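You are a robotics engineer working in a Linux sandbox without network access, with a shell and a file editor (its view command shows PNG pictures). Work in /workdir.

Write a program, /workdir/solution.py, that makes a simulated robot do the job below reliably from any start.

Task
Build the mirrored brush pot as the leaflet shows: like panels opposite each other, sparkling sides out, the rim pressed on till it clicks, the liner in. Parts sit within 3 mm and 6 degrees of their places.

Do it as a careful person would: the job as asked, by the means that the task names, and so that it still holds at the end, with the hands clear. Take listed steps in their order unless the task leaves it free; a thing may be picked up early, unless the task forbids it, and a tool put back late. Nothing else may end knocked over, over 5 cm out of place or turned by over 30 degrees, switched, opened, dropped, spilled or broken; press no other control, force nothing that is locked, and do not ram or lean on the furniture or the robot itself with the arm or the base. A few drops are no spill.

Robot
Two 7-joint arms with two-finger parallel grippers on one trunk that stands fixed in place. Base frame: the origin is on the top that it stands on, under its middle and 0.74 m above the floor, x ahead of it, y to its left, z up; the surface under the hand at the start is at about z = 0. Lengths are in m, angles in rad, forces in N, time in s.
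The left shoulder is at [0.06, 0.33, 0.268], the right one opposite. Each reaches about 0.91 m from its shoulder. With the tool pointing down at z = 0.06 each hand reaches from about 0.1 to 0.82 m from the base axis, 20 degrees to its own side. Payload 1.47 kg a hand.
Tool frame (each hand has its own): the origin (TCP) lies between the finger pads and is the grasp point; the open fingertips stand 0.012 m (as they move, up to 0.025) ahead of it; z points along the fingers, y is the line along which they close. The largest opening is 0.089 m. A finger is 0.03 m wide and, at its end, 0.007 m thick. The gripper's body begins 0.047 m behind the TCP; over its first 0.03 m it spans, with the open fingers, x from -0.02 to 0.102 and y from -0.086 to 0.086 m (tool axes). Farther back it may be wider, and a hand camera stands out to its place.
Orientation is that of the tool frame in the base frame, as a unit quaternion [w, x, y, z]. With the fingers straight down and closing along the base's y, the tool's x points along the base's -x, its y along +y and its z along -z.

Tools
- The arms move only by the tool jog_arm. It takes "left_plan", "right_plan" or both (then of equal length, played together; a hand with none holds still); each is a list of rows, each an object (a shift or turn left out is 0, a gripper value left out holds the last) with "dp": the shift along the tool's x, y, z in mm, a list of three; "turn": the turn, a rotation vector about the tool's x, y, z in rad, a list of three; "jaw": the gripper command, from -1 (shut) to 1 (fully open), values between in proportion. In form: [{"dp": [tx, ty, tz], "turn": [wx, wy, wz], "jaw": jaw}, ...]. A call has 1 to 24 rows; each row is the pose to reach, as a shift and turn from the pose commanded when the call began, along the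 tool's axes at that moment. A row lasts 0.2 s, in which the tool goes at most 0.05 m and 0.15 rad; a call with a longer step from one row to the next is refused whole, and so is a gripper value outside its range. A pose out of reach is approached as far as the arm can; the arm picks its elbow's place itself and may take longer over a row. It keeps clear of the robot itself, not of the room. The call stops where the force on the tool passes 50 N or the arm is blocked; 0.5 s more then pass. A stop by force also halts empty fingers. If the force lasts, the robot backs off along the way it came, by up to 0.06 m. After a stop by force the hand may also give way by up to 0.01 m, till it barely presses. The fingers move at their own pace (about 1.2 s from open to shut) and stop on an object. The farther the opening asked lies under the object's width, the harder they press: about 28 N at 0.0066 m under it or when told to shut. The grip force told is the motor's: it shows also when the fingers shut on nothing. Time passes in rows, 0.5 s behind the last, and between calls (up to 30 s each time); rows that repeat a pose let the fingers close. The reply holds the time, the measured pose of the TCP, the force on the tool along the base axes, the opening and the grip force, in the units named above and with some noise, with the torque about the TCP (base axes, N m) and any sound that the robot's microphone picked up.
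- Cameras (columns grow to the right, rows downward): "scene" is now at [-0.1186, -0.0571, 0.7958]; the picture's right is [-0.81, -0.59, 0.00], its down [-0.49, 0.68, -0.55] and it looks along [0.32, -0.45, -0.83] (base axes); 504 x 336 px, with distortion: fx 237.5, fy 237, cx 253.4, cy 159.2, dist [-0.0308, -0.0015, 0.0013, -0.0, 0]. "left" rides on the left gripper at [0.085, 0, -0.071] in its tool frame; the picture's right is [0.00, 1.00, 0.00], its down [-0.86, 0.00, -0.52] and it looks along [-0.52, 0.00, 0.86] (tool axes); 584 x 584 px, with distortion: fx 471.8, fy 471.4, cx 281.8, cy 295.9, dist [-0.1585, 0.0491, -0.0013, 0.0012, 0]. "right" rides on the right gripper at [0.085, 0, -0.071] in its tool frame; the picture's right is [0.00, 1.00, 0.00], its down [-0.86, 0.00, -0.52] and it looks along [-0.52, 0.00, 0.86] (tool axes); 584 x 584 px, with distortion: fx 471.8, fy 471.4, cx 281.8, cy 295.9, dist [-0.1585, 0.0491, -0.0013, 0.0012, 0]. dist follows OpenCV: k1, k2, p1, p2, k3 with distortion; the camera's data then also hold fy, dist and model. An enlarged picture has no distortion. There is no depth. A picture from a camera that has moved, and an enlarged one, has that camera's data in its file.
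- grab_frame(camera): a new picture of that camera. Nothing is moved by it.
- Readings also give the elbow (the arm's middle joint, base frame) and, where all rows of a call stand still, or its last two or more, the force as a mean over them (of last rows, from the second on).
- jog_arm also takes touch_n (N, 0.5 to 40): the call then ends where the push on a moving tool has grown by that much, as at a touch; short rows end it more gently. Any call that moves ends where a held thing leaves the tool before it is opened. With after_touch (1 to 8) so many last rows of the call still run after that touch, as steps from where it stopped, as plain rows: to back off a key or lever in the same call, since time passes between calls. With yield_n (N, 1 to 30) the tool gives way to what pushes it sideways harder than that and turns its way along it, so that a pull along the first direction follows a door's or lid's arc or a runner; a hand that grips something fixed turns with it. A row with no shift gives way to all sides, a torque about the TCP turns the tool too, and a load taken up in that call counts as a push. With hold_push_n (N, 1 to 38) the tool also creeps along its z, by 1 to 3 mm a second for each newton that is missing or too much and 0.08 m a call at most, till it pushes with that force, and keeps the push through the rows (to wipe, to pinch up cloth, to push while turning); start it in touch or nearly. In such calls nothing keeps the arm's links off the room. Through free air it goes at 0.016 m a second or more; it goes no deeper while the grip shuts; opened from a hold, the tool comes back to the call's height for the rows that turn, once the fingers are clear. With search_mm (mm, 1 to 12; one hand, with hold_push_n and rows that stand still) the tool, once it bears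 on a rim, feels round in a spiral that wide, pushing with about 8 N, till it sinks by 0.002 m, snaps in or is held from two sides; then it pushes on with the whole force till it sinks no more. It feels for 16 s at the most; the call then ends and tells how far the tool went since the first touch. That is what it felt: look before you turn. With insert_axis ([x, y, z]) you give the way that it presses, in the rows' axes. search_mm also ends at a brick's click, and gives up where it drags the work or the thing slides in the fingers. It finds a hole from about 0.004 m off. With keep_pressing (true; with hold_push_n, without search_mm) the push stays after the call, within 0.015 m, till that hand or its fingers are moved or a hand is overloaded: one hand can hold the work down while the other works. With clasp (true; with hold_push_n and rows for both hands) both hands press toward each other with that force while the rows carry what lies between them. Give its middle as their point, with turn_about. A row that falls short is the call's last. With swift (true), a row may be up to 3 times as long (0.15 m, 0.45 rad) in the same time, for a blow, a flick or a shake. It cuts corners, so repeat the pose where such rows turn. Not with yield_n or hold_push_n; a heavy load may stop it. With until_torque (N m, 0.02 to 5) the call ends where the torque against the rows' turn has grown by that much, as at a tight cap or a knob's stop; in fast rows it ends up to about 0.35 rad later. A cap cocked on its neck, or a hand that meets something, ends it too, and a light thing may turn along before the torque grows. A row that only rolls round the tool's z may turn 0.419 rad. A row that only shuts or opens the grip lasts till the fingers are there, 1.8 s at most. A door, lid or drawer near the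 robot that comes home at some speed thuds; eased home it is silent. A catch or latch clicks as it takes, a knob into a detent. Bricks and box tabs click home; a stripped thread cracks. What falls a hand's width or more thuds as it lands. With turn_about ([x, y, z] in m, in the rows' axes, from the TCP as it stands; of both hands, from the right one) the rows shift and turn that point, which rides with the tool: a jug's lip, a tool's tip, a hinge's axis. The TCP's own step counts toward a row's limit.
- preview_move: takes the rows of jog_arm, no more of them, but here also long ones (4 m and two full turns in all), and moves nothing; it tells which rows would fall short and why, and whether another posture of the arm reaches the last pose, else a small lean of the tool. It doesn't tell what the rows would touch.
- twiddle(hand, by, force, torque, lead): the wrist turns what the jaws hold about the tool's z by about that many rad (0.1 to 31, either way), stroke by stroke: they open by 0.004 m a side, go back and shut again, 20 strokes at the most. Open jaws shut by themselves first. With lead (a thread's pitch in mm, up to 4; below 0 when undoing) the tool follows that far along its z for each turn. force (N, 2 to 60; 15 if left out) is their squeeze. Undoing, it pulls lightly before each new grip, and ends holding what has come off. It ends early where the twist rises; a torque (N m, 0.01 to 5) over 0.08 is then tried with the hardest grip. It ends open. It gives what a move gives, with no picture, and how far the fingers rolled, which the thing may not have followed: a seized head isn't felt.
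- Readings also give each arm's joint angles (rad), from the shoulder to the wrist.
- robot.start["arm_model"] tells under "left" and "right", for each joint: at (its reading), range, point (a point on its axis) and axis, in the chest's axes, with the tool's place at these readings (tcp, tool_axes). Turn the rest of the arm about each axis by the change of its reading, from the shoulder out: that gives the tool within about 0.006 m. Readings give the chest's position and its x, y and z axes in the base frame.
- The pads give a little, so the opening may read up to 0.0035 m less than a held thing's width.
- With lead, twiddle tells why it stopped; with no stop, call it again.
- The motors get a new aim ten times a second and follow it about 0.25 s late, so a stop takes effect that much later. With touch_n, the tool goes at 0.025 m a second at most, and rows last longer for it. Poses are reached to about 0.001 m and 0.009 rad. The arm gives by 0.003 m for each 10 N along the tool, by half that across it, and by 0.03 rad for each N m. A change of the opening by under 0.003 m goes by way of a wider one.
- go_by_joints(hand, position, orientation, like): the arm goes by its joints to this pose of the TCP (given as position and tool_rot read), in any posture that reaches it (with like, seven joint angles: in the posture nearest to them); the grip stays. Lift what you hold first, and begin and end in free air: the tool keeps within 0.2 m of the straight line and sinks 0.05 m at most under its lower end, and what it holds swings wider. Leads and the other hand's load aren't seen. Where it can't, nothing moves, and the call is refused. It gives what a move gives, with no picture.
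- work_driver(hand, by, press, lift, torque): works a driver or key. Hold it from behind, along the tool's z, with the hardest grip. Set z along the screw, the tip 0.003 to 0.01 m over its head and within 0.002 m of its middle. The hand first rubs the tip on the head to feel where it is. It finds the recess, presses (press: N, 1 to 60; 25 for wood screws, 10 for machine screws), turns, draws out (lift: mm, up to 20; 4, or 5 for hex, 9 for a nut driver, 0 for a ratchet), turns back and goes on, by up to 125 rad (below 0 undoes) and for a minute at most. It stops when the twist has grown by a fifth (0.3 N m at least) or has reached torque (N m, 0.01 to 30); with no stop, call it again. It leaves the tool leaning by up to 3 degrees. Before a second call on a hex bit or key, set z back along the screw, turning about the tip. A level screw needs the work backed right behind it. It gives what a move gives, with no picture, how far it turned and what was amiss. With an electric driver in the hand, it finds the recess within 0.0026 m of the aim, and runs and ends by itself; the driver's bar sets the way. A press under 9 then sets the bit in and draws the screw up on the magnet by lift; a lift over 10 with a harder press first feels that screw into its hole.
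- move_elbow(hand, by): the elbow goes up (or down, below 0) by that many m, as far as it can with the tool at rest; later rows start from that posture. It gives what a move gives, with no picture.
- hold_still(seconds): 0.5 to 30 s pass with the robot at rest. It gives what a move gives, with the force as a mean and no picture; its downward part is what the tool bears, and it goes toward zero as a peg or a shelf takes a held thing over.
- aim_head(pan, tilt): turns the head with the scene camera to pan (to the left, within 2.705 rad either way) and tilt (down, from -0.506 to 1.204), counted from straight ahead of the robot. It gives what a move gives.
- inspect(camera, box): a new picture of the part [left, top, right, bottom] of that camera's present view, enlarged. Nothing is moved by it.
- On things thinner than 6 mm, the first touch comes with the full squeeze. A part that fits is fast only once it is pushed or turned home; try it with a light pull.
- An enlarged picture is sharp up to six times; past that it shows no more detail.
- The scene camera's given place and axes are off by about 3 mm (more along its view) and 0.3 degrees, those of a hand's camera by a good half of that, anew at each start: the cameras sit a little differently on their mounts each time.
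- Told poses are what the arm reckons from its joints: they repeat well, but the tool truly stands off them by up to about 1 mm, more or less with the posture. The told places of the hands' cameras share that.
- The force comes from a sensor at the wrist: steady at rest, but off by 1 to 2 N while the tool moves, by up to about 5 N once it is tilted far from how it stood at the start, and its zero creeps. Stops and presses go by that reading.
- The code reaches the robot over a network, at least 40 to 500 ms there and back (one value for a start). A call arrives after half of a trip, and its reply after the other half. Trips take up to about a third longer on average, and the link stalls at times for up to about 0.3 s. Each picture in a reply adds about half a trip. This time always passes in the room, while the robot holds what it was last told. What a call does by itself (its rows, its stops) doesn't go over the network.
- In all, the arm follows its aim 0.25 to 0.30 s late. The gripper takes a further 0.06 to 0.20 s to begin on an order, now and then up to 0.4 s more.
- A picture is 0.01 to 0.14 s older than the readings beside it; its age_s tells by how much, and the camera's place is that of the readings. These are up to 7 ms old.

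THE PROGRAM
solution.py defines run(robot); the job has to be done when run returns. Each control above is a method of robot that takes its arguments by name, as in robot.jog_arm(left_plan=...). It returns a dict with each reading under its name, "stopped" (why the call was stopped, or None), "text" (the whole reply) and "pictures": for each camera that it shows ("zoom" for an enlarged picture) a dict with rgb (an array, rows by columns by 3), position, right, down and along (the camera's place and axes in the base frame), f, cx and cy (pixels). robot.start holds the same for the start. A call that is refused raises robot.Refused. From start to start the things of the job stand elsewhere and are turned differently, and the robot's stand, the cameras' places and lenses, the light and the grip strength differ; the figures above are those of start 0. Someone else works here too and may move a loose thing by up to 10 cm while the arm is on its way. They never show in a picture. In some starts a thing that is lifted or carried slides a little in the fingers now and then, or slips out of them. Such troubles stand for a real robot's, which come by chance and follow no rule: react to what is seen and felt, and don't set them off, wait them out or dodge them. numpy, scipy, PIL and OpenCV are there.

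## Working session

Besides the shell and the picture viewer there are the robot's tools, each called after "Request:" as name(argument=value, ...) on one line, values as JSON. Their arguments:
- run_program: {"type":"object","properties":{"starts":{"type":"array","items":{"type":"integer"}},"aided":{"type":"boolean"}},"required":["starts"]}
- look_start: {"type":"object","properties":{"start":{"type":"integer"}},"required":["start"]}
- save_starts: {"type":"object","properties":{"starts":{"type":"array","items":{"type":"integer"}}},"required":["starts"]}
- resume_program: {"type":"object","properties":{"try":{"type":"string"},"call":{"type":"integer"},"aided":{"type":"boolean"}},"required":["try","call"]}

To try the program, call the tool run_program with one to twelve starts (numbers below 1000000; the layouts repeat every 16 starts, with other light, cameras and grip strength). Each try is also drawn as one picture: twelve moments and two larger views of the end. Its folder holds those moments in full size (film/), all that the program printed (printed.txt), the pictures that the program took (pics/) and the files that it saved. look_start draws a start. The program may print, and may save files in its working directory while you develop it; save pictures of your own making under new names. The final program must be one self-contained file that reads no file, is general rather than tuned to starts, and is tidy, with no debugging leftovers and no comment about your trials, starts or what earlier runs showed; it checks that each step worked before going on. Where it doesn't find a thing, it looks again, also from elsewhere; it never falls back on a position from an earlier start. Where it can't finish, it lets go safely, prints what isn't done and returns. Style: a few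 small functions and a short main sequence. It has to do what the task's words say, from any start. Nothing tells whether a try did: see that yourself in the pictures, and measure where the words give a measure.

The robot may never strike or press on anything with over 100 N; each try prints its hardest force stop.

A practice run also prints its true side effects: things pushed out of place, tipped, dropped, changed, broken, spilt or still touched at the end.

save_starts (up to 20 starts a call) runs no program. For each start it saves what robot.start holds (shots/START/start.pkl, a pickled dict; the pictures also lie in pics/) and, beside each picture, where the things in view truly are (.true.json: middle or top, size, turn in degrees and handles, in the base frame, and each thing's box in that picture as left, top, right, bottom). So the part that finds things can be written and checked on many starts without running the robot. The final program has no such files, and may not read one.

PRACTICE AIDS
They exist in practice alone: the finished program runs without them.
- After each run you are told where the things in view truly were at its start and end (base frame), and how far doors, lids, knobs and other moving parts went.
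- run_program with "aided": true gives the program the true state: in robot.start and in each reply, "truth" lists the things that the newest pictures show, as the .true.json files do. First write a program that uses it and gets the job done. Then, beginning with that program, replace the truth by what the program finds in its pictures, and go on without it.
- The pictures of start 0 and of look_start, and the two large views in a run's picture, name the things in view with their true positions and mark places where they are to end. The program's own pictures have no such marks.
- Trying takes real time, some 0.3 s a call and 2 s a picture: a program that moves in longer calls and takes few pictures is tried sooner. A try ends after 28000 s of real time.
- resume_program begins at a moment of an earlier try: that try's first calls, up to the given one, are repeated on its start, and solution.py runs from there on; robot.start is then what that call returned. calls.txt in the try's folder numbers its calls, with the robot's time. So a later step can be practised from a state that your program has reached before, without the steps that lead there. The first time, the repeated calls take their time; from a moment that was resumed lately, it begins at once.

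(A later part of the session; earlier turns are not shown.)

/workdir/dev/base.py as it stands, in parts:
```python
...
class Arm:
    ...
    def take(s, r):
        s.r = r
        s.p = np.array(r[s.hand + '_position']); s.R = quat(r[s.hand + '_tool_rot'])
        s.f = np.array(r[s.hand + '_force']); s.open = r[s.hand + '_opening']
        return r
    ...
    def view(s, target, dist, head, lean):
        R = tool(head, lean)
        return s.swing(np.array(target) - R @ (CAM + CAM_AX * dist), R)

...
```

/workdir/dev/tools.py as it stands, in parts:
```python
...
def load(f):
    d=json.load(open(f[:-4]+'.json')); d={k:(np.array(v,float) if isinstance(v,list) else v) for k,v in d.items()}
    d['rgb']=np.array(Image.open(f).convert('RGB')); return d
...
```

View /tmp/v.png

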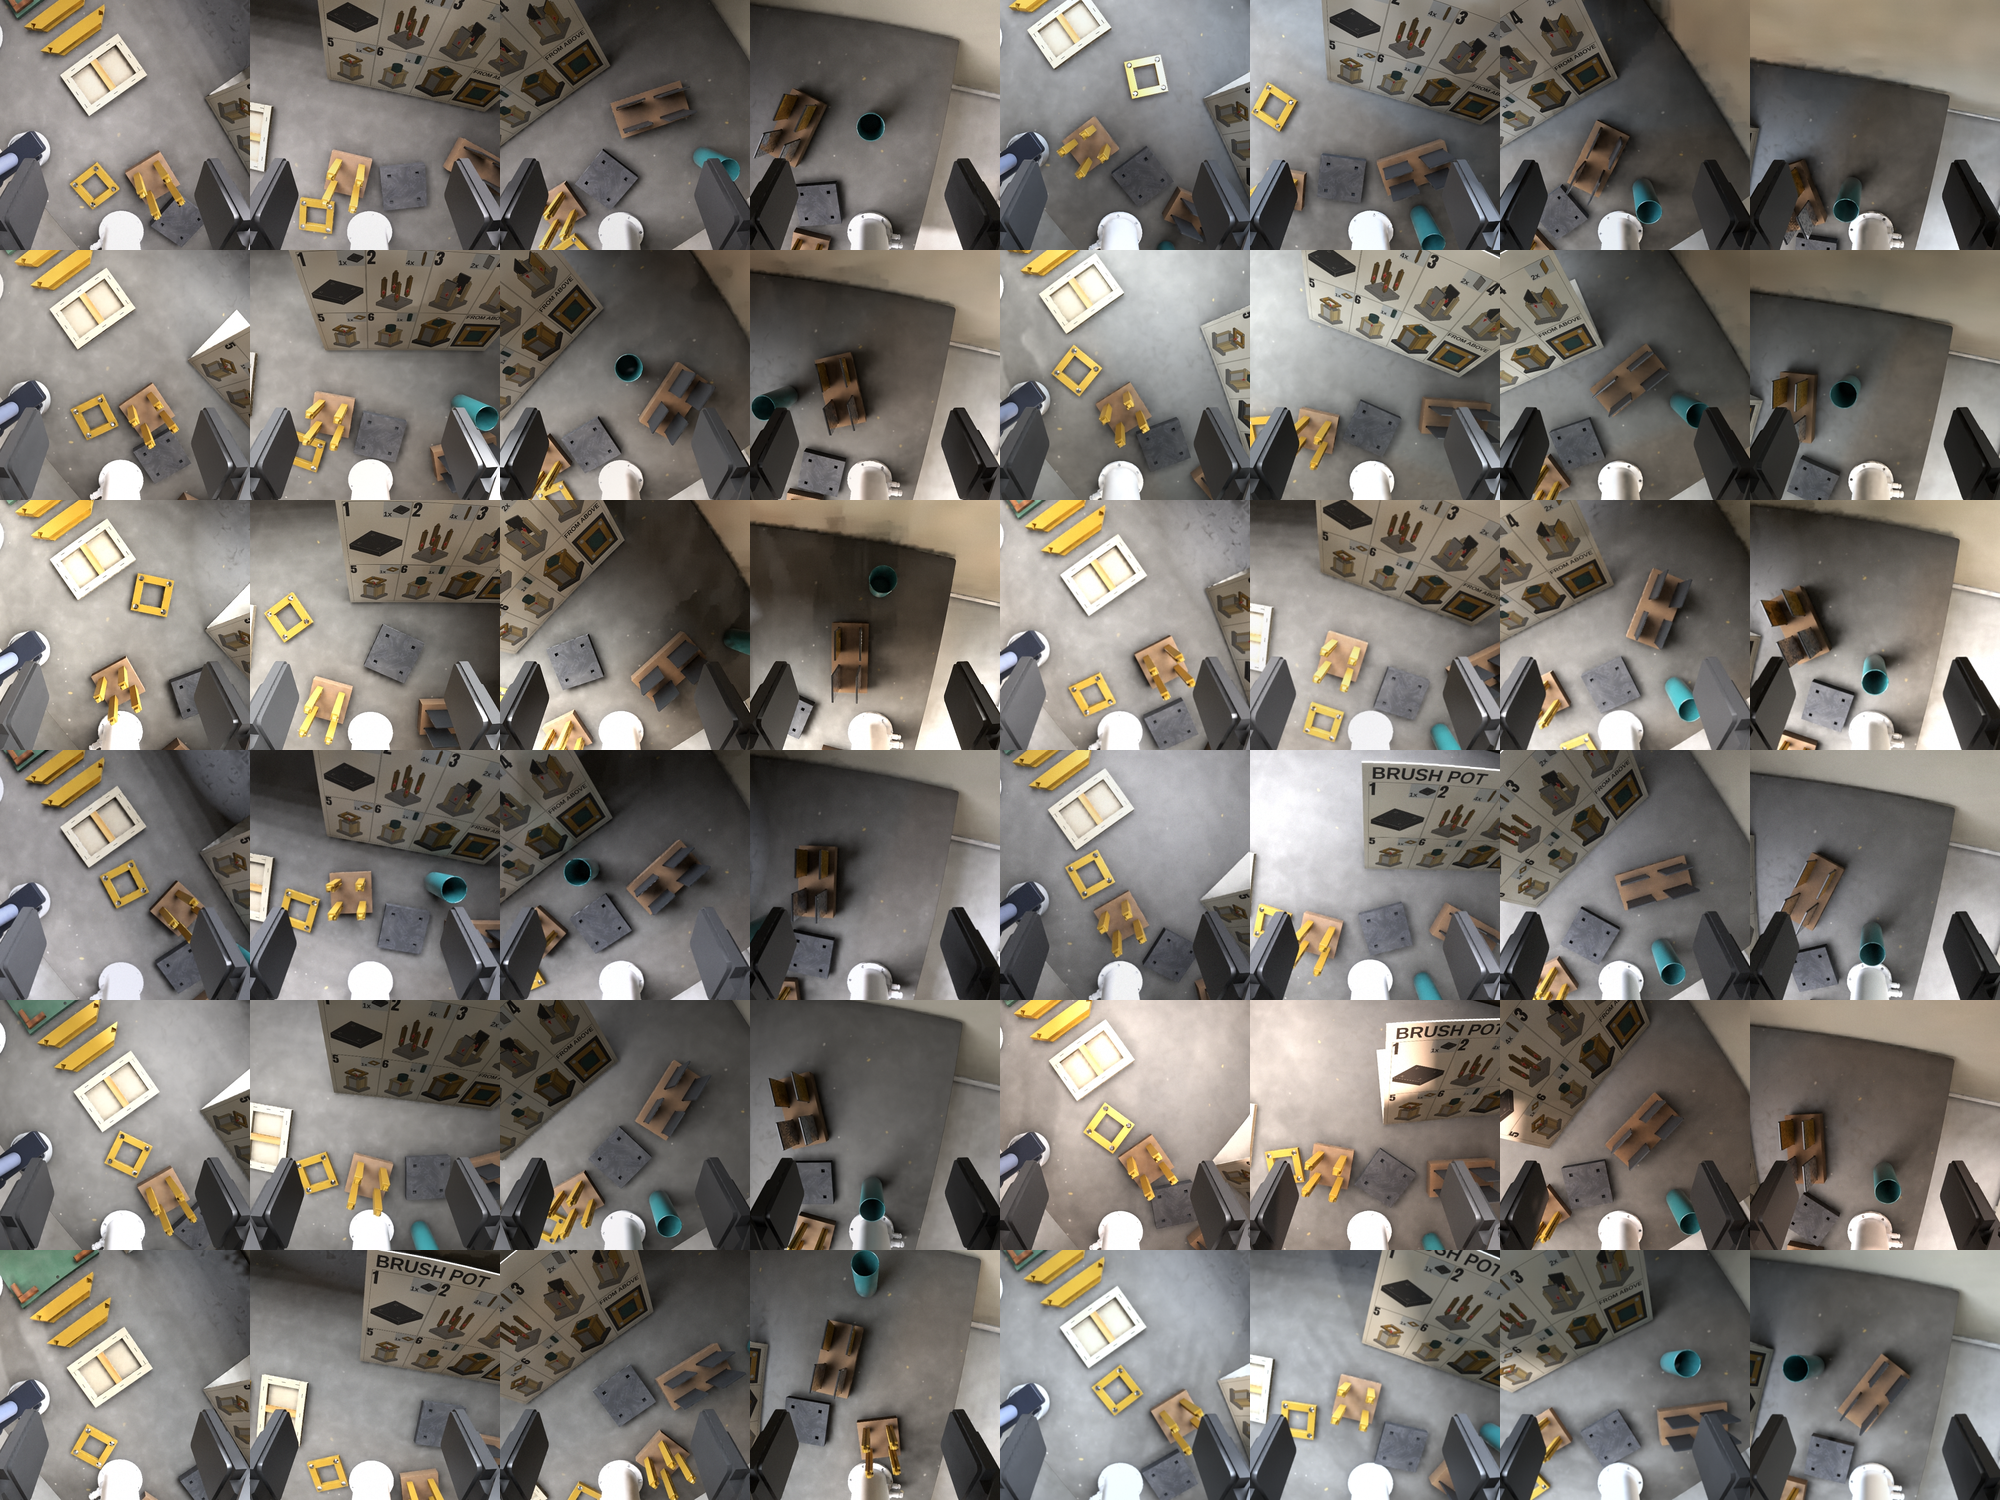

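```bash
cd /workdir; mkdir -p src; cat > src/a_geom.py <<'E'
"""Builds the mirrored brush pot with the right arm, guided by its hand camera, touch and sound.

Poses are 4x4 matrices in the base frame. A thing's frame lies in the middle of the face it stands on.
"""
from itertools import product

import cv2
import numpy as np
from scipy.ndimage import map_coordinates
from scipy.optimize import least_squares
from scipy.spatial import ConvexHull
from scipy.spatial.transform import Rotation

MM = 0.001
QUARTER = np.pi / 2


class Trouble(Exception):
    """A step did not work out."""


# ---------------------------------------------------------------- poses

def pose(x=0., y=0., z=0., yaw=0., pitch=0., roll=0.):
    T = np.eye(4)
    T[:3, :3] = Rotation.from_euler('ZYX', [yaw, pitch, roll]).as_matrix()
    T[:3, 3] = x, y, z
    return T


def from_vector(v):
    """The pose of a shift and a rotation vector."""
    T = np.eye(4)
    T[:3, :3] = Rotation.from_rotvec(v[3:]).as_matrix()
    T[:3, 3] = v[:3]
    return T


def to_vector(T):
    return np.r_[T[:3, 3], Rotation.from_matrix(T[:3, :3]).as_rotvec()]


def inv(T):
    return np.linalg.inv(T)


def apply(T, points):
    return np.asarray(points) @ T[:3, :3].T + T[:3, 3]


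def yaw_of(T):
    return np.arctan2(T[1, 0], T[0, 0])


def wrap(angle, period=2 * np.pi):
    return (angle + period / 2) % period - period / 2


def norm(v):
    return np.linalg.norm(v, axis=-1)


# ---------------------------------------------------------------- shapes (sizes in mm)

def rectangle(wide, deep, x=0, y=0):
    return np.array([(-1, -1), (1, -1), (1, 1), (-1, 1)]) * (wide / 2, deep / 2) + (x, y)


def circle(radius):
    angles = np.arange(48) * np.pi / 24
    return radius * np.c_[np.cos(angles), np.sin(angles)]


def loop(outline, z):
    corners = [(x, y, z) for x, y in outline]
    return list(zip(corners, corners[1:] + corners[:1]))


def prism(outline, low, high):
    return loop(outline, low) + loop(outline, high) + [((x, y, low), (x, y, high)) for x, y in outline]


def sample(edges, spacing):
    """Points along edges, with the edges' directions."""
    points, ways = [], []
    for a, b in np.array(edges, float):
        count = max(1, round(norm(b - a) / spacing))
        points += [a + (b - a) * (k + 0.5) / count for k in range(count)]
        ways += [(b - a) / norm(b - a)] * count
    return np.array(points) * MM, np.array(ways)


class Shape:
    """The edges that a camera can see of a thing, and the convex solids that it is made of."""

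    def __init__(self, name, edges, solids, spacing=2.):
        self.name = name
        self.points, self.ways = sample(edges, spacing)
        corners = [np.reshape(solid, (-1, 3)) * MM for solid in solids]
        self.solids = [np.unique(ConvexHull(c).equations.round(6), axis=0) for c in corners]
        self.top = self.points[:, 2].max()

    def hides(self, eye, points):
        """Which points (in the thing's frame) lie behind it, seen from the eye."""
        hidden = np.zeros(len(points), bool)
        for planes in self.solids:
            height = planes[:, :3] @ eye + planes[:, 3] + 0.05 * MM
            slope = (points - eye) @ planes[:, :3].T + 1e-12
            at = -height / slope
            hidden |= np.where(slope < 0, at, 0).max(1).clip(0) < np.where(slope > 0, at, 1).min(1).clip(None, 1)
        return hidden


SIGNS = [(-1, -1), (1, -1), (1, 1), (-1, 1)]
POST_SECTION = [(-8, -8), (8, -8), (8, -2.5), (4, -2.5), (4, 2.5), (8, 2.5),
                (8, 8), (2.5, 8), (2.5, 4), (-2.5, 4), (-2.5, 8), (-8, 8)]
POST_LIPS = [rectangle(4, 5.5, 6, -5.25), rectangle(5.5, 4, -5.25, 6), rectangle(5.5, 5.5, 5.25, 5.25)]
POST_LIP_TOPS = [rectangle(2.7, 4.1, 5.35, -5.95), rectangle(4.1, 2.7, -5.95, 5.35), rectangle(3.4, 3.4, 5, 5)]
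TENON = prism(rectangle(8, 8), -8.5, 118.5) + loop(rectangle(5.6, 5.6), -11) + loop(rectangle(5.6, 5.6), 121)
PANEL_FACE = [(-29.5, 0), (29.5, 0), (31, 1.5), (31, 106.5), (29.5, 108), (-29.5, 108), (-31, 106.5), (-31, 1.5)]
PANEL_EDGES = np.array(prism(PANEL_FACE, -2, 2))[..., [0, 2, 1]]


def block(name, wide, deep, high, holes=()):
    body = prism(rectangle(wide, deep), 0, high)
    return Shape(name, body + [edge for hole in holes for edge in loop(hole, high)], [body])


FOOT = block('foot', 116, 116, 24, [rectangle(8.8, 8.8, 36 * i, 36 * j) for i, j in SIGNS])
POST_BLOCK = block('post block', 104, 104, 24)
PANEL_BLOCK = block('panel block', 178, 90, 34)
POST = Shape('post',
             loop(POST_SECTION, 0) + [((x, y, 0), (x, y, 108)) for x, y in POST_SECTION] + TENON
             + [edge for top in [rectangle(12, 12, -2, -2)] + POST_LIP_TOPS for edge in loop(top, 110)],
             [TENON, prism(rectangle(12, 12, -2, -2), 0, 110)] + [prism(lip, 0, 108) for lip in POST_LIPS], 1.)
PANEL = Shape('panel', PANEL_EDGES, [PANEL_EDGES], 1.)
RIM = Shape('rim', prism(rectangle(94, 94), 0, 14) + prism(rectangle(56, 56), 0, 14),
            [prism(bar, 0, 14) for side in (-37.5, 37.5)
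             for bar in (rectangle(94, 19, 0, side), rectangle(19, 94, side, 0))])
LINER = Shape('liner', loop(circle(27), 0) + loop(circle(27), 136) + loop(circle(25), 136), [prism(circle(27), 0, 136)])
E
cat > src/b_vision.py <<'E'


# ---------------------------------------------------------------- pictures

def edge_field(rgb, blur=1.):
    """Per pixel a complex number: its size tells how surely an edge is there, its angle twice the edge's normal."""
    smooth = cv2.GaussianBlur(np.log(rgb.astype(np.float32) + 40), (0, 0), blur)
    gx, gy = (cv2.Sobel(smooth, -1, *order, scale=1 / 8) for order in ((1, 0), (0, 1)))
    energy = (gx * gx + gy * gy).sum(2)
    noise = max(np.median(energy[energy > 0]), 5e-6)
    return ((gx * gx - gy * gy).sum(2) + 2j * (gx * gy).sum(2)) / (energy + 8 * noise)


class Picture:
    def __init__(self, data, camera):
        self.data, self.rgb, self.camera = data, data['rgb'], camera

    def project(self, points):
        data = self.data
        x, y, depth = np.moveaxis(apply(inv(self.camera), points), -1, 0)
        x, y = (np.clip(c / np.maximum(depth, MM), -1.5, 1.5) for c in (x, y))
        if 'dist' in data:
            k1, k2, p1, p2, k3 = data['dist']
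            r2 = x * x + y * y
            k = 1 + r2 * (k1 + r2 * (k2 + r2 * k3))
            x, y = x * k + 2 * p1 * x * y + p2 * (r2 + 2 * x * x), y * k + 2 * p2 * x * y + p1 * (r2 + 2 * y * y)
        return np.stack([data['f'] * x + data['cx'], data.get('fy', data['f']) * y + data['cy']], -1)

    def covers(self, pixels, margin=3):
        return ((pixels > margin) & (pixels < np.array(self.rgb.shape[1::-1]) - 1 - margin)).all(-1)


def told_camera(data):
    T = np.eye(4)
    T[:3] = np.stack([data[key] for key in ('right', 'down', 'along', 'position')], 1)
    return from_vector(to_vector(T))


def candidates(shape, pictures, period):
    """Likely poses of a thing that stands on the table, best first, from its top's outline."""
    step = 1.5 * MM
    x, y = np.meshgrid(np.arange(-0.14, 0.62, step), np.arange(-1.02, 0.22, step))
    fields, seen = 0, 0
    for picture in pictures:
        pixels = picture.project(np.stack([x, y, np.full_like(x, shape.top)], -1)).astype(np.float32)
        inside = picture.covers(pixels)
        plan = cv2.remap(picture.rgb, pixels, None, cv2.INTER_LINEAR)
        fields, seen = fields + edge_field(plan, 0.8) * inside, seen + inside
    field = (fields / np.maximum(seen, 1.5)).astype(np.complex64).view(np.float32).reshape(*x.shape, 2)
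    on_top = shape.points[:, 2] > shape.top - 0.01 * MM
    half = int(norm(shape.points[:, :2]).max() / step) + 2
    yaws, scores = np.arange(0, period, np.radians(2.5)), []
    for yaw in yaws:
        cells = np.round(apply(pose(yaw=yaw), shape.points[on_top])[:, :2] / step).astype(int) + half
        angle = 2 * (yaw + np.arctan2(shape.ways[on_top, 1], shape.ways[on_top, 0]))
        stencil = np.zeros((2 * half + 1, 2 * half + 1, 2), np.float32)
        stencil[cells[:, 1], cells[:, 0]] = -np.c_[np.cos(angle), np.sin(angle)] / len(cells)
        scores.append(cv2.matchTemplate(field, stencil, cv2.TM_CCORR))
    best, turn, found = np.max(scores, 0), np.argmax(scores, 0), []
    for _ in range(4):
        _, score, _, (i, j) = cv2.minMaxLoc(best)
        found.append((score, pose(x[0, i + half], y[j + half, 0], 0, yaws[turn[j, i]])))
        cv2.circle(best, (i, j), 20, -1, -1)
    return found
E
cat > dev/t1.py <<'E'
import pickle,time
exec(open('/workdir/src/a_geom.py').read()+open('/workdir/src/b_vision.py').read())
for s in range(16,28):
    D=pickle.load(open(f'/workdir/runs/011_start{s}/data.pkl','rb'))
    T={t['name']:t for d in D for t in d['truth']}
    pics=[Picture(d['pic'],told_camera(d['pic'])) for d in D[:4]]
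    o=[];t0=time.time()
    for sh,n,per in ((FOOT,'stone pot foot',QUARTER),(POST_BLOCK,'post block',QUARTER),(PANEL_BLOCK,'panel block',np.pi),(RIM,'square pot rim',QUARTER),(LINER,'teal pot liner',0.01)):
        C=candidates(sh,pics,per)
        e=[norm(P[:2,3]-T[n]['centre'][:2]) for _,P in C]
        good=[(c[0],d) for c,d in zip(C,e) if d<0.012]; bad=[c[0] for c,d in zip(C,e) if d>=0.012]
        o.append('%s %.2f(%2.0f)/%.2f'%(sh.name[:5],*(good[0][0],good[0][1]*1000),bad[0]) if good else '%s ---- /%.2f'%(sh.name[:5],bad[0]))
    print(s,'  '.join(o),'%.1fs'%(time.time()-t0))
E
python3 dev/t1.py
```

```text
16 foot 0.55( 2)/0.37  post  0.55( 3)/0.63  panel 0.53( 2)/0.42  rim 0.77( 3)/0.44  liner 0.70( 1)/0.33 9.7s
17 foot 0.60( 1)/0.28  post  0.46( 1)/0.56  panel 0.44( 1)/0.39  rim 0.92( 1)/0.37  liner 0.84( 1)/0.33 8.2s
18 foot 0.37( 6)/0.35  post  ---- /0.53  panel 0.40( 4)/0.43  rim 0.55( 4)/0.42  liner 0.75( 3)/0.35 8.3s
19 foot 0.63( 1)/0.31  post  0.53( 2)/0.51  panel 0.47( 1)/0.46  rim 0.57( 3)/0.39  liner 0.61( 1)/0.38 7.8s
20 foot 0.57( 1)/0.34  post  0.52( 1)/0.56  panel 0.50( 1)/0.39  rim 0.79( 0)/0.39  liner 0.60( 0)/0.35 9.1s
21 foot 0.53( 2)/0.34  post  0.54( 2)/0.53  panel 0.40( 1)/0.45  rim 0.76( 2)/0.43  liner 0.75( 1)/0.36 8.3s
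22 foot 0.49( 1)/0.36  post  0.56( 1)/0.56  panel 0.38( 1)/0.41  rim 0.59( 2)/0.48  liner 0.84( 2)/0.33 9.2s
23 foot 0.46( 2)/0.35  post  0.50( 1)/0.52  panel 0.52( 1)/0.43  rim 0.53( 1)/0.39  liner 0.87( 1)/0.36 9.6s
24 foot 0.38( 2)/0.38  post  0.54( 3)/0.57  panel 0.39( 3)/0.42  rim 0.59( 4)/0.53  liner 0.86( 3)/0.37 8.3s
25 foot 0.52( 3)/0.33  post  0.52( 3)/0.50  panel 0.36( 5)/0.42  rim 0.50( 3)/0.39  liner 0.73( 2)/0.33 8.5s
26 foot 0.42( 4)/0.31  post  0.52( 3)/0.52  panel 0.43( 1)/0.42  rim 0.69( 6)/0.40  liner 0.53( 1)/0.35 8.0s
27 foot 0.43( 5)/0.38  post  0.50( 4)/0.67  panel 0.39( 4)/0.43  rim 0.58( 5)/0.49  liner 0.87( 3)/0.35 8.4s
```

```bash
cd /workdir; cat > dev/t2.py <<'E'
import pickle,time
exec(open('/workdir/src/a_geom.py').read()+open('/workdir/src/b_vision.py').read())
np.set_printoptions(precision=2,suppress=True,linewidth=200)
A={}
for s in range(16,28):
    D=pickle.load(open(f'/workdir/runs/011_start{s}/data.pkl','rb'))
    T={t['name']:t for d in D for t in d['truth']}
    for d in D[:4]:
        p=Picture(d['pic'],told_camera(d['pic']))
        L=np.log(cv2.GaussianBlur(p.rgb.astype(np.float32),(0,0),1.5)+8); 
        F=np.stack([L[...,0]-L[...,1],L[...,1]-L[...,2],L[...,1]],-1); F-=np.median(F,(0,1))
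        A.setdefault('all',[]).extend(F[::40,::40].reshape(-1,3))
        for n,z,pts in (('stone pot foot',.024,[(0,0),(20,0),(0,20),(-20,0),(0,-20)]),('post block',.024,[(0,0),(45,0),(0,45),(-45,0),(0,-45)]),('panel block',.034,[(0,0),(0,20),(0,-20),(0,40),(0,-40)]),('square pot rim',.014,[(37,0),(0,37),(-37,0),(0,-37)]),('teal pot liner',.136,[(20,0),(0,20),(-20,0),(0,-20),(0,0)])):
            if n not in [t['name'] for t in d['truth']]: continue
            P=apply(pose(*T[n]['centre'][:2],z,np.radians(T[n]['yaw'])),np.c_[np.array(pts)*MM,np.zeros(len(pts))])
            u=p.project(P)
            if not p.covers(u).all() or ((abs(u[:,0]-285)>150)&(u[:,1]>370)).any(): continue
            u=u.astype(int); A.setdefault(n,[]).append(np.median(F[u[:,1],u[:,0]],0))
for n,v in A.items():
    v=np.array(v); print(n,len(v),*[np.percentile(v[:,k],[2,10,50,90,98]) for k in range(3)])
E
python3 dev/t2.py
```

```text
all 10800 [-0.08 -0.03  0.    0.06  0.21] [-0.09 -0.05  0.    0.11  0.6 ] [-1.16 -0.68  0.01  0.46  0.74]
stone pot foot 34 [-0.06 -0.04 -0.03 -0.01  0.  ] [-0.11 -0.1  -0.08 -0.06 -0.04] [-0.67 -0.57 -0.13  0.23  0.3 ]
panel block 21 [0.17 0.18 0.2  0.22 0.23] [0.16 0.18 0.19 0.21 0.24] [-0.3  -0.08 -0.01  0.13  0.19]
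teal pot liner 17 [-0.93 -0.9  -0.84 -0.6  -0.48] [-0.13 -0.1  -0.07 -0.04 -0.02] [-1.93 -1.62 -1.04 -0.62 -0.44]
post block 16 [0.17 0.18 0.2  0.21 0.22] [0.18 0.19 0.21 0.22 0.24] [-0.22 -0.13 -0.01  0.15  0.28]
square pot rim 16 [-0.05  0.02  0.18  0.2   0.21] [0.28 0.63 0.81 0.87 0.87] [0.15 0.21 0.31 0.6  0.64]
```

```bash
cd /workdir; cat > src/b_vision.py <<'E'


# ---------------------------------------------------------------- pictures

COLOURS = {  # bounds on log(red / green) and log(green / blue), with the table as grey
    'stone': ((-0.12, -0.2), (0.03, -0.03)), 'wood': ((0.12, 0.1), (0.32, 0.36)),
    'gold': ((-0.1, 0.4), (0.5, 3)), 'teal': ((-3, -0.3), (-0.3, 0.2))}


def colour_ratios(rgb):
    return -np.diff(np.log(cv2.GaussianBlur(rgb.astype(np.float32), (0, 0), 1.5) + 8), axis=2)


def has_colour(ratios, colour):
    low, high = COLOURS[colour]
    return ((ratios > low) & (ratios < high)).all(-1)


def edge_field(rgb, blur=1.):
    """Per pixel a vector: its length tells how surely an edge is there, its angle is twice that of its normal."""
    smooth = cv2.GaussianBlur(np.log(rgb.astype(np.float32) + 40), (0, 0), blur)
    gx, gy = (cv2.Sobel(smooth, -1, *order, scale=1 / 8) for order in ((1, 0), (0, 1)))
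    energy = (gx * gx + gy * gy).sum(2, keepdims=True)
    noise = max(np.median(energy[energy > 0]), np.float32(5e-6))
    return np.stack([(gx * gx - gy * gy).sum(2), 2 * (gx * gy).sum(2)], -1) / (energy + 8 * noise)


def doubled(normals):
    x, y = normals.T
    return np.c_[x * x - y * y, 2 * x * y]


def lookup(image, pixels):
    return cv2.remap(image, np.ascontiguousarray(pixels, np.float32), None, cv2.INTER_LINEAR)


def told_camera(data):
    T = np.eye(4)
    T[:3] = np.stack([data[key] for key in ('right', 'down', 'along', 'position')], 1)
    return from_vector(to_vector(T))


class Picture:
    """A picture with its camera's pose and the (shape, pose) pairs that may stand in its view."""

    def __init__(self, data, camera, in_view=()):
        self.data, self.rgb, self.camera, self.in_view = data, data['rgb'], camera, list(in_view)
        self.field = edge_field(self.rgb)
        self.smooth = cv2.GaussianBlur(self.rgb.astype(np.float32), (0, 0), 1.)

    def project(self, points):
        data = self.data
        x, y, depth = np.moveaxis(apply(inv(self.camera), points), -1, 0)
        x, y = (np.clip(c / np.maximum(depth, MM), -1.5, 1.5) for c in (x, y))
        if 'dist' in data:
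            k1, k2, p1, p2, k3 = data['dist']
            r2 = x * x + y * y
            k = 1 + r2 * (k1 + r2 * (k2 + r2 * k3))
            x, y = x * k + 2 * p1 * x * y + p2 * (r2 + 2 * x * x), y * k + 2 * p2 * x * y + p1 * (r2 + 2 * y * y)
        return np.stack([data['f'] * x + data['cx'], data.get('fy', data['f']) * y + data['cy']], -1)

    def covers(self, pixels):
        return ((pixels > 4) & (pixels < np.array(self.rgb.shape[1::-1]) - 5)).all(-1)

    def sees(self, points, things):
        seen = self.covers(self.project(points))
        for shape, T in things:
            seen[seen] = ~shape.hides(apply(inv(T), self.camera[:3, 3]), apply(inv(T), points[seen]))
        return seen

    def outline(self, shape, T):
        """A thing's visible edge points: their pixels, their normals, and how they move as the thing is moved."""
        seen = self.sees(apply(T, shape.points), [(shape, T)] + self.in_view)
        points = shape.points[seen]
        pixels = self.project(apply(T, points))
        way = self.project(apply(T, points + 0.1 * MM * shape.ways[seen])) - pixels
        motion = [self.project(apply(T @ from_vector(nudge), points)) - pixels for nudge in 1e-5 * np.eye(6)]
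        return pixels, way[:, ::-1] * (1, -1) / (norm(way)[:, None] + 1e-12), np.stack(motion, -1) / 1e-5

    def nearest_edges(self, pixels, normals, reach):
        """How far along each normal the strongest edge lies, in pixels, and how well it runs the right way."""
        steps = np.arange(-reach - 1, reach + 1.1, 0.5)
        profile = lookup(self.smooth, pixels[:, None] + steps[:, None] * normals[:, None])
        slope = norm(profile[:, 2:] - profile[:, :-2])
        peak = slope[:, 1:-1].argmax(1)
        a, b, c = (slope[np.arange(len(peak)), peak + k] for k in range(3))
        offset = steps[peak + 2] + np.clip(0.25 * (c - a) / np.maximum(2 * b - a - c, 1e-6), -0.5, 0.5)
        agreement = (lookup(self.field, (pixels + offset[:, None] * normals)[None])[0] * doubled(normals)).sum(1)
        return offset, agreement.clip(0) * (b >= np.maximum(a, c))


def candidates(shape, colour, pictures):
    """Likely poses of a thing that stands on the table, best first, by the outline and colour of its top."""
    step = 2.5 * MM
    x, y = np.meshgrid(np.arange(-0.16, 0.64, step), np.arange(-1.06, 0.26, step))
    evidence, views = 0, 0
    for picture in pictures:
        plane = np.stack([x, y, np.full_like(x, shape.top)], -1)
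        seen = picture.sees(plane.reshape(-1, 3), picture.in_view).reshape(*x.shape, 1)
        ratios, pixels = colour_ratios(picture.rgb), picture.project(plane)
        tinted = has_colour(lookup(ratios - np.median(ratios, (0, 1)), pixels), colour)
        evidence += np.dstack([edge_field(lookup(picture.smooth, pixels), 0.6), tinted]) * seen
        views += seen
    evidence = (evidence / np.maximum(views, 1.2)).astype(np.float32)
    half = int(norm(shape.points[:, :2]).max() / step) + 2
    yaws = np.arange(0, shape.period, np.radians(3))
    scores = [cv2.matchTemplate(evidence, stencil(shape, yaw, half, step), cv2.TM_CCORR) for yaw in yaws]
    best, turn, found = np.max(scores, 0), np.argmax(scores, 0), []
    for _ in range(3):
        _, score, _, (i, j) = cv2.minMaxLoc(best)
        found.append((score, pose(x[0, i + half], y[j + half, 0], 0, yaws[turn[j, i]])))
        cv2.circle(best, (i, j), 16, -1, -1)
    return found


def stencil(shape, yaw, half, step):
    """What a thing's top looks like in plan: two layers for its edges and one for its area."""
    layers = np.zeros((2 * half + 1, 2 * half + 1, 3), np.float32)
    on_top = shape.points[:, 2] > shape.top - 0.01 * MM
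    cells = np.round(apply(pose(yaw=yaw), shape.points[on_top])[:, :2] / step).astype(int) + half
    layers[cells[:, 1], cells[:, 0], :2] = -doubled(apply(pose(yaw=yaw), shape.ways[on_top])[:, :2])
    layers /= len(np.unique(cells, axis=0))
    below = np.array([(i, j, -1) for j, i in product(range(-half, half + 1), repeat=2)]) * step
    area = shape.hides(np.array([0, 0, 99.]), apply(pose(yaw=-yaw), below)).reshape(layers.shape[:2])
    layers[..., 2] = 0.6 * area / area.sum()
    return layers


def search(shape, T, picture, span):
    """The pose within span (shifts and turns in the thing's frame) whose edges agree best with the picture."""
    span = np.array(span, float)
    for _ in range(6):
        pixels, normals, motion = picture.outline(shape, T)
        if len(pixels) < 10 or not span.any():
            break
        pixels, normals, motion = (a[::len(a) // 350 + 1] for a in (pixels, normals, motion))
        travel = span * np.sqrt((np.einsum('ni,nik->nk', normals, motion) ** 2).mean(0))
        step = 0.7
        while np.prod(2 * np.ceil(travel / step) + 1) > 9000:
            step *= 1.2
        counts = np.ceil(travel / step).astype(int)
        moves = np.array(list(product(*[np.linspace(-s, s, 2 * n + 1) * (n > 0) for s, n in zip(span, counts)])))
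        places = pixels + np.einsum('nik,mk->mni', motion, moves, optimize=True)
        scores = (lookup(cv2.GaussianBlur(picture.field, (0, 0), step / 2), places) * doubled(normals)).sum((1, 2))
        T = T @ from_vector(moves[scores.argmax()])
        span = span * np.minimum(2 / np.maximum(counts, 1), 0.7)
        if step < 1:
            break
    return T


def fit(shape, guess, picture, span, slack):
    """A thing's pose and how well its edges are seen there (0 to 1).

    It is searched for within span of the guess; in the ways not searched it may stray by about slack.
    """
    T, spread, score = search(shape, guess, picture, span), np.maximum(span, slack), 0.
    for reach in (3, 2, 2, 1.5, 1.5, 1):
        pixels, normals, motion = picture.outline(shape, T)
        if len(pixels) < 10:
            return T, 0.
        offset, agreement = picture.nearest_edges(pixels, normals, reach)
        weight = agreement ** 2 / (1 + (3 * offset / reach) ** 2) * 200 / len(pixels)
        J = np.einsum('ni,nik->nk', normals, motion)
        change = np.linalg.solve(J.T * weight @ J + np.diag(spread ** -2.),
                                 J.T * weight @ offset - to_vector(inv(guess) @ T) / spread ** 2)
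        T, score = T @ from_vector(change), agreement.mean()
    return T, score


def leeway(x=0., y=0., z=0., roll=0., pitch=0., yaw=0.):
    """Shifts in mm and turns in degrees as a vector."""
    return np.r_[np.array([x, y, z]) * MM, np.radians([roll, pitch, yaw])]


LEVEL = leeway(0.3, 0.3, 0.7, 0.15, 0.15, 0.3)
E
python3 - <<'E'
s=open('src/a_geom.py').read()
s=s.replace("""    def __init__(self, name, edges, solids, spacing=2.):
        self.name = name
""","""    def __init__(self, name, edges, solids, spacing=2., period=QUARTER):
        self.name, self.period = name, period
""")
s=s.replace("for edge in loop(hole, high)], [body])","for edge in loop(hole, high)], [body],\n                 period=QUARTER if wide == deep else np.pi)")
s=s.replace("loop(circle(25), 136), [prism(circle(27), 0, 136)])","loop(circle(25), 136),\n              [prism(circle(27), 0, 136)], period=0.01)")
s=s.replace("from scipy.ndimage import map_coordinates\n","")
s+='''FINGER_SOLIDS = [prism(rectangle(31, 9, 0, 4.3), -42, 0.5), prism(rectangle(20, 16, 0, 8), -45, -6),
                 loop(rectangle(30, 16, 0, 16), -28) + loop(rectangle(36, 60, 0, 30), -75)]
FINGER = Shape('finger', FINGER_SOLIDS[0], FINGER_SOLIDS)


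def fingertip(opening):
    """How far the fingertips stand ahead of the TCP."""
    return np.interp(opening, [0, 0.03, 0.055, 0.07, 0.089], [0.025, 0.0245, 0.022, 0.0185, 0.012])


def fingers(tool, opening):
    return [(FINGER, tool @ pose(yaw=side) @ pose(0, opening / 2, fingertip(opening))) for side in (0, np.pi)]
'''
open('src/a_geom.py','w').write(s)
E
cat > dev/lib.py <<'E'
import pickle,time,json,sys,glob
from PIL import Image
exec(open('/workdir/src/a_geom.py').read()+open('/workdir/src/b_vision.py').read())
np.set_printoptions(precision=2,suppress=True,linewidth=200)
def mmdeg(v): return np.r_[v[:3]*1000,np.degrees(v[3:])]
def draw(pic,items,txt='',k=1):
    im=np.clip(pic.rgb*255./max(np.percentile(pic.rgb,99),1),0,255).astype(np.uint8); im=cv2.resize(im,None,fx=k,fy=k,interpolation=cv2.INTER_CUBIC if k>1 else cv2.INTER_AREA)
    for sh,T in items:
        for u in pic.outline(sh,T)[0]:
            x,y=np.round((u+.5)*k-.5).astype(int); im[y,x]=(255,0,255) if sh is not POST and sh is not RIM else (0,0,255)
    cv2.putText(im,txt,(3,14),0,0.5,(255,0,0)); return im
def sheet(ims,c,out='/tmp/v.png'):
    h=max(i.shape[0] for i in ims); w=max(i.shape[1] for i in ims); W=np.zeros((h*((len(ims)+c-1)//c),w*c,3),np.uint8)
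    for i,m in enumerate(ims): W[h*(i//c):h*(i//c)+m.shape[0],w*(i%c):w*(i%c)+m.shape[1]]=m
    Image.fromarray(W).save(out)
def loadpic(f):
    d=json.load(open(f[:-4]+'.json')); d={k:(np.array(v,float) if isinstance(v,list) else v) for k,v in d.items()}
    d['rgb']=np.array(Image.open(f).convert('RGB')); return d
E
cat > dev/t1.py <<'E'
exec(open('/workdir/dev/lib.py').read())
for s in range(16,28):
    D=pickle.load(open(f'/workdir/runs/011_start{s}/data.pkl','rb'))
    T={t['name']:t for d in D for t in d['truth']}
    def tl(d):
        M=np.eye(4); M[:3,:3]=d['R']; M[:3,3]=d['p']; return M
    pics=[Picture(d['pic'],told_camera(d['pic']),fingers(tl(d),.089)) for d in D[:4]]
    o=[];t0=time.time()
    for sh,n,per in ((FOOT,'stone pot foot','stone'),(POST_BLOCK,'post block','wood'),(PANEL_BLOCK,'panel block','wood'),(RIM,'square pot rim','gold'),(LINER,'teal pot liner','teal')):
        C=candidates(sh,per,pics)
        e=[norm(P[:2,3]-T[n]['centre'][:2]) for _,P in C]
        good=[(c[0],d) for c,d in zip(C,e) if d<0.012]; bad=[c[0] for c,d in zip(C,e) if d>=0.012]
        o.append('%s %.2f(%2.0f)/%.2f'%(sh.name[:5],*(good[0][0],good[0][1]*1000),bad[0]) if good else '%s ---- /%.2f'%(sh.name[:5],bad[0]))
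    print(s,'  '.join(o),'%.1fs'%(time.time()-t0))
E
python3 dev/t1.py
```

```text
16 foot 1.07( 3)/0.59  post  0.98( 2)/0.80  panel 1.00( 1)/0.62  rim 1.27( 2)/0.59  liner 1.29( 0)/0.40 6.7s
17 foot 1.04( 2)/0.61  post  0.99( 2)/0.81  panel 0.88( 1)/0.58  rim 1.17( 1)/0.50  liner 1.35( 1)/0.42 6.7s
18 foot 0.93( 6)/0.61  post  0.90( 3)/0.90  panel 0.78( 3)/0.54  rim 1.09( 4)/0.54  liner 1.35( 2)/0.45 6.5s
19 foot 1.14( 2)/0.64  post  0.96( 3)/0.77  panel 0.90( 0)/0.55  rim 1.21( 2)/0.48  liner 1.31( 2)/0.40 6.2s
20 foot 1.15( 1)/0.68  post  0.76( 2)/0.81  panel 0.92( 1)/0.51  rim 1.36( 2)/0.56  liner 1.19( 1)/0.50 6.8s
21 foot 1.12( 2)/0.63  post  0.97( 3)/0.81  panel 0.78( 2)/0.50  rim 1.19( 3)/0.59  liner 1.35( 2)/0.49 6.3s
22 foot 1.10( 2)/0.56  post  1.07( 2)/0.85  panel 0.79( 5)/0.51  rim 1.27( 1)/0.61  liner 1.33( 2)/0.45 5.8s
23 foot 1.06( 2)/0.54  post  0.88( 2)/0.82  panel 1.07( 2)/0.72  rim 1.22( 1)/0.49  liner 1.37( 1)/0.49 6.0s
24 foot 1.02( 3)/0.58  post  0.91( 1)/0.83  panel 0.75( 2)/0.50  rim 1.18( 5)/0.58  liner 1.36( 3)/0.45 6.6s
25 foot 1.09( 3)/0.64  post  0.99( 4)/0.74  panel 0.83( 5)/0.52  rim 1.28( 2)/0.53  liner 1.29( 4)/0.48 6.7s
26 foot 1.16( 2)/0.67  post  0.81( 2)/0.90  panel 0.89( 2)/0.53  rim 1.21( 5)/0.63  liner 1.08( 1)/0.52 5.8s
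27 foot 0.99( 6)/0.55  post  1.09( 4)/0.75  panel 0.87( 3)/0.57  rim 1.28( 6)/0.59  liner 1.43( 3)/0.54 5.5s
```

```bash
cd /workdir; cat > dev/t3.py <<'E'
exec(open('/workdir/dev/lib.py').read())
ims=[]
def tl(d):
    M=np.eye(4); M[:3,:3]=d['R']; M[:3,3]=d['p']; return M
for s in range(16,28):
    D=pickle.load(open(f'/workdir/runs/011_start{s}/data.pkl','rb'))
    T={t['name']:t for d in D for t in d['truth']}
    G=pose(*T['stone pot foot']['centre'][:2],0,np.radians(T['stone pot foot']['yaw']))
    obs=[];o=[];t0=time.time()
    for d in D[4:7]:
        p=Picture(d['pic'],told_camera(d['pic']),fingers(tl(d),.089))
        F,sc=fit(FOOT,G@pose(.004,-.003,0,.03),p,leeway(10,10,yaw=5),leeway(z=5,roll=1,pitch=1))
        obs.append((p.camera,inv(p.camera)@F)); o.append('%s %.2f'%(mmdeg(to_vector(inv(G)@F)),sc))
        if s in(16,24): ims.append(draw(p,[(FOOT,F)]))
    def res(v):
        return np.concatenate([to_vector(inv(G@from_vector(v[6:]))@C@from_vector(v[:6])@M)/leeway(.15,.15,.3,.1,.1,.05) for C,M in obs]+[v[:6]/leeway(2,2,3,.25,.25,.25),v[8:11]/leeway(z=.5,roll=.1,pitch=.1)[2:5]])
    r=least_squares(res,np.zeros(12),x_scale=1e-3)
    if s<19: print(s,*o,'%.1fs'%(time.time()-t0))
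    print(s,'  cam',mmdeg(r.x[:6]),'foot',mmdeg(r.x[6:]),'cost %.1f'%r.cost,[x[-4:] for x in o])
sheet(ims,3)
E
python3 dev/t3.py
```

```text
16 [ 1.8  -1.22  0.15 -0.11 -0.05  0.08] 0.76 [ 0.69 -1.07 -0.46 -0.26 -0.21  0.1 ] 0.84 [ 1.14 -0.23 -0.66  0.05 -0.82  0.19] 0.87 0.6s
16   cam [ 0.62  1.13  0.19  0.09 -0.14 -0.12] foot [ 1.35 -0.75 -0.03 -0.11 -0.28  0.16] cost 21.7 ['0.76', '0.84', '0.87']
17 [ 0.93 -1.23 -1.29 -0.24 -0.08 -0.47] 0.79 [ 0.19 -0.75 -1.41  0.39 -0.23 -0.41] 0.69 [ 0.24  0.54 -1.29  0.01 -0.05 -0.46] 0.85 0.4s
17   cam [ 0.94  0.13 -1.21 -0.12 -0.02 -0.04] foot [ 0.63 -0.39 -0.05  0.02 -0.1  -0.43] cost 13.8 ['0.79', '0.69', '0.85']
18 [ 0.09 -1.76 -0.73 -1.18  0.04  0.33] 0.56 [-0.8   0.97 -1.14 -0.21  0.32  0.24] 0.43 [ 1.77  0.42 -3.76  0.04 -0.33  0.43] 0.85 0.4s
18   cam [-1.54  0.88 -1.26 -0.2   0.45  0.3 ] foot [ 0.63 -0.38 -0.02 -0.37 -0.09  0.3 ] cost 48.1 ['0.56', '0.43', '0.85']
19   cam [-0.37  1.92 -1.42 -0.03 -0.02  0.02] foot [-0.1  -0.8  -0.09  0.03 -0.06  0.13] cost 12.2 ['0.84', '0.81', '0.90']
20   cam [-0.59 -0.85 -1.07 -0.16  0.05  0.04] foot [-0.76  0.43 -0.01 -0.17  0.06 -0.03] cost 28.7 ['0.82', '0.76', '0.88']
21   cam [ 1.2   2.44 -0.35 -0.11 -0.05 -0.08] foot [-0.66 -0.64 -0.09  0.08 -0.09  0.07] cost 18.0 ['0.81', '0.71', '0.85']
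22   cam [ 1.02  0.88 -1.21  0.03  0.15  0.01] foot [ 0.02 -0.02 -0.16 -0.13  0.   -0.48] cost 118.9 ['0.80', '0.52', '0.78']
23   cam [ 0.34 -0.06 -2.15 -0.19  0.08  0.03] foot [ 0.41  0.23 -0.07 -0.03 -0.02  0.25] cost 9.3 ['0.90', '0.71', '0.93']
24   cam [-2.24  2.64 -0.22  0.72  0.14  0.02] foot [ 0.56  0.3  -0.04  0.13  0.21 -0.34] cost 164.3 ['0.53', '0.50', '0.52']
25   cam [ 0.5   0.01 -2.35  0.03  0.13  0.23] foot [ 1.59  1.07 -0.12  0.11  0.08 -0.61] cost 88.6 ['0.45', '0.81', '0.85']
26   cam [-0.63  2.88 -1.91  0.46  0.3   0.15] foot [ 0.4   0.71 -0.1   0.07  0.19 -0.42] cost 61.7 ['0.56', '0.46', '0.91']
27   cam [ 1.03 -0.53 -0.51  0.26  0.03 -0.04] foot [-0.86  1.63  0.    0.17 -0.02  0.19] cost 28.0 ['0.74', '0.74', '0.81']
```

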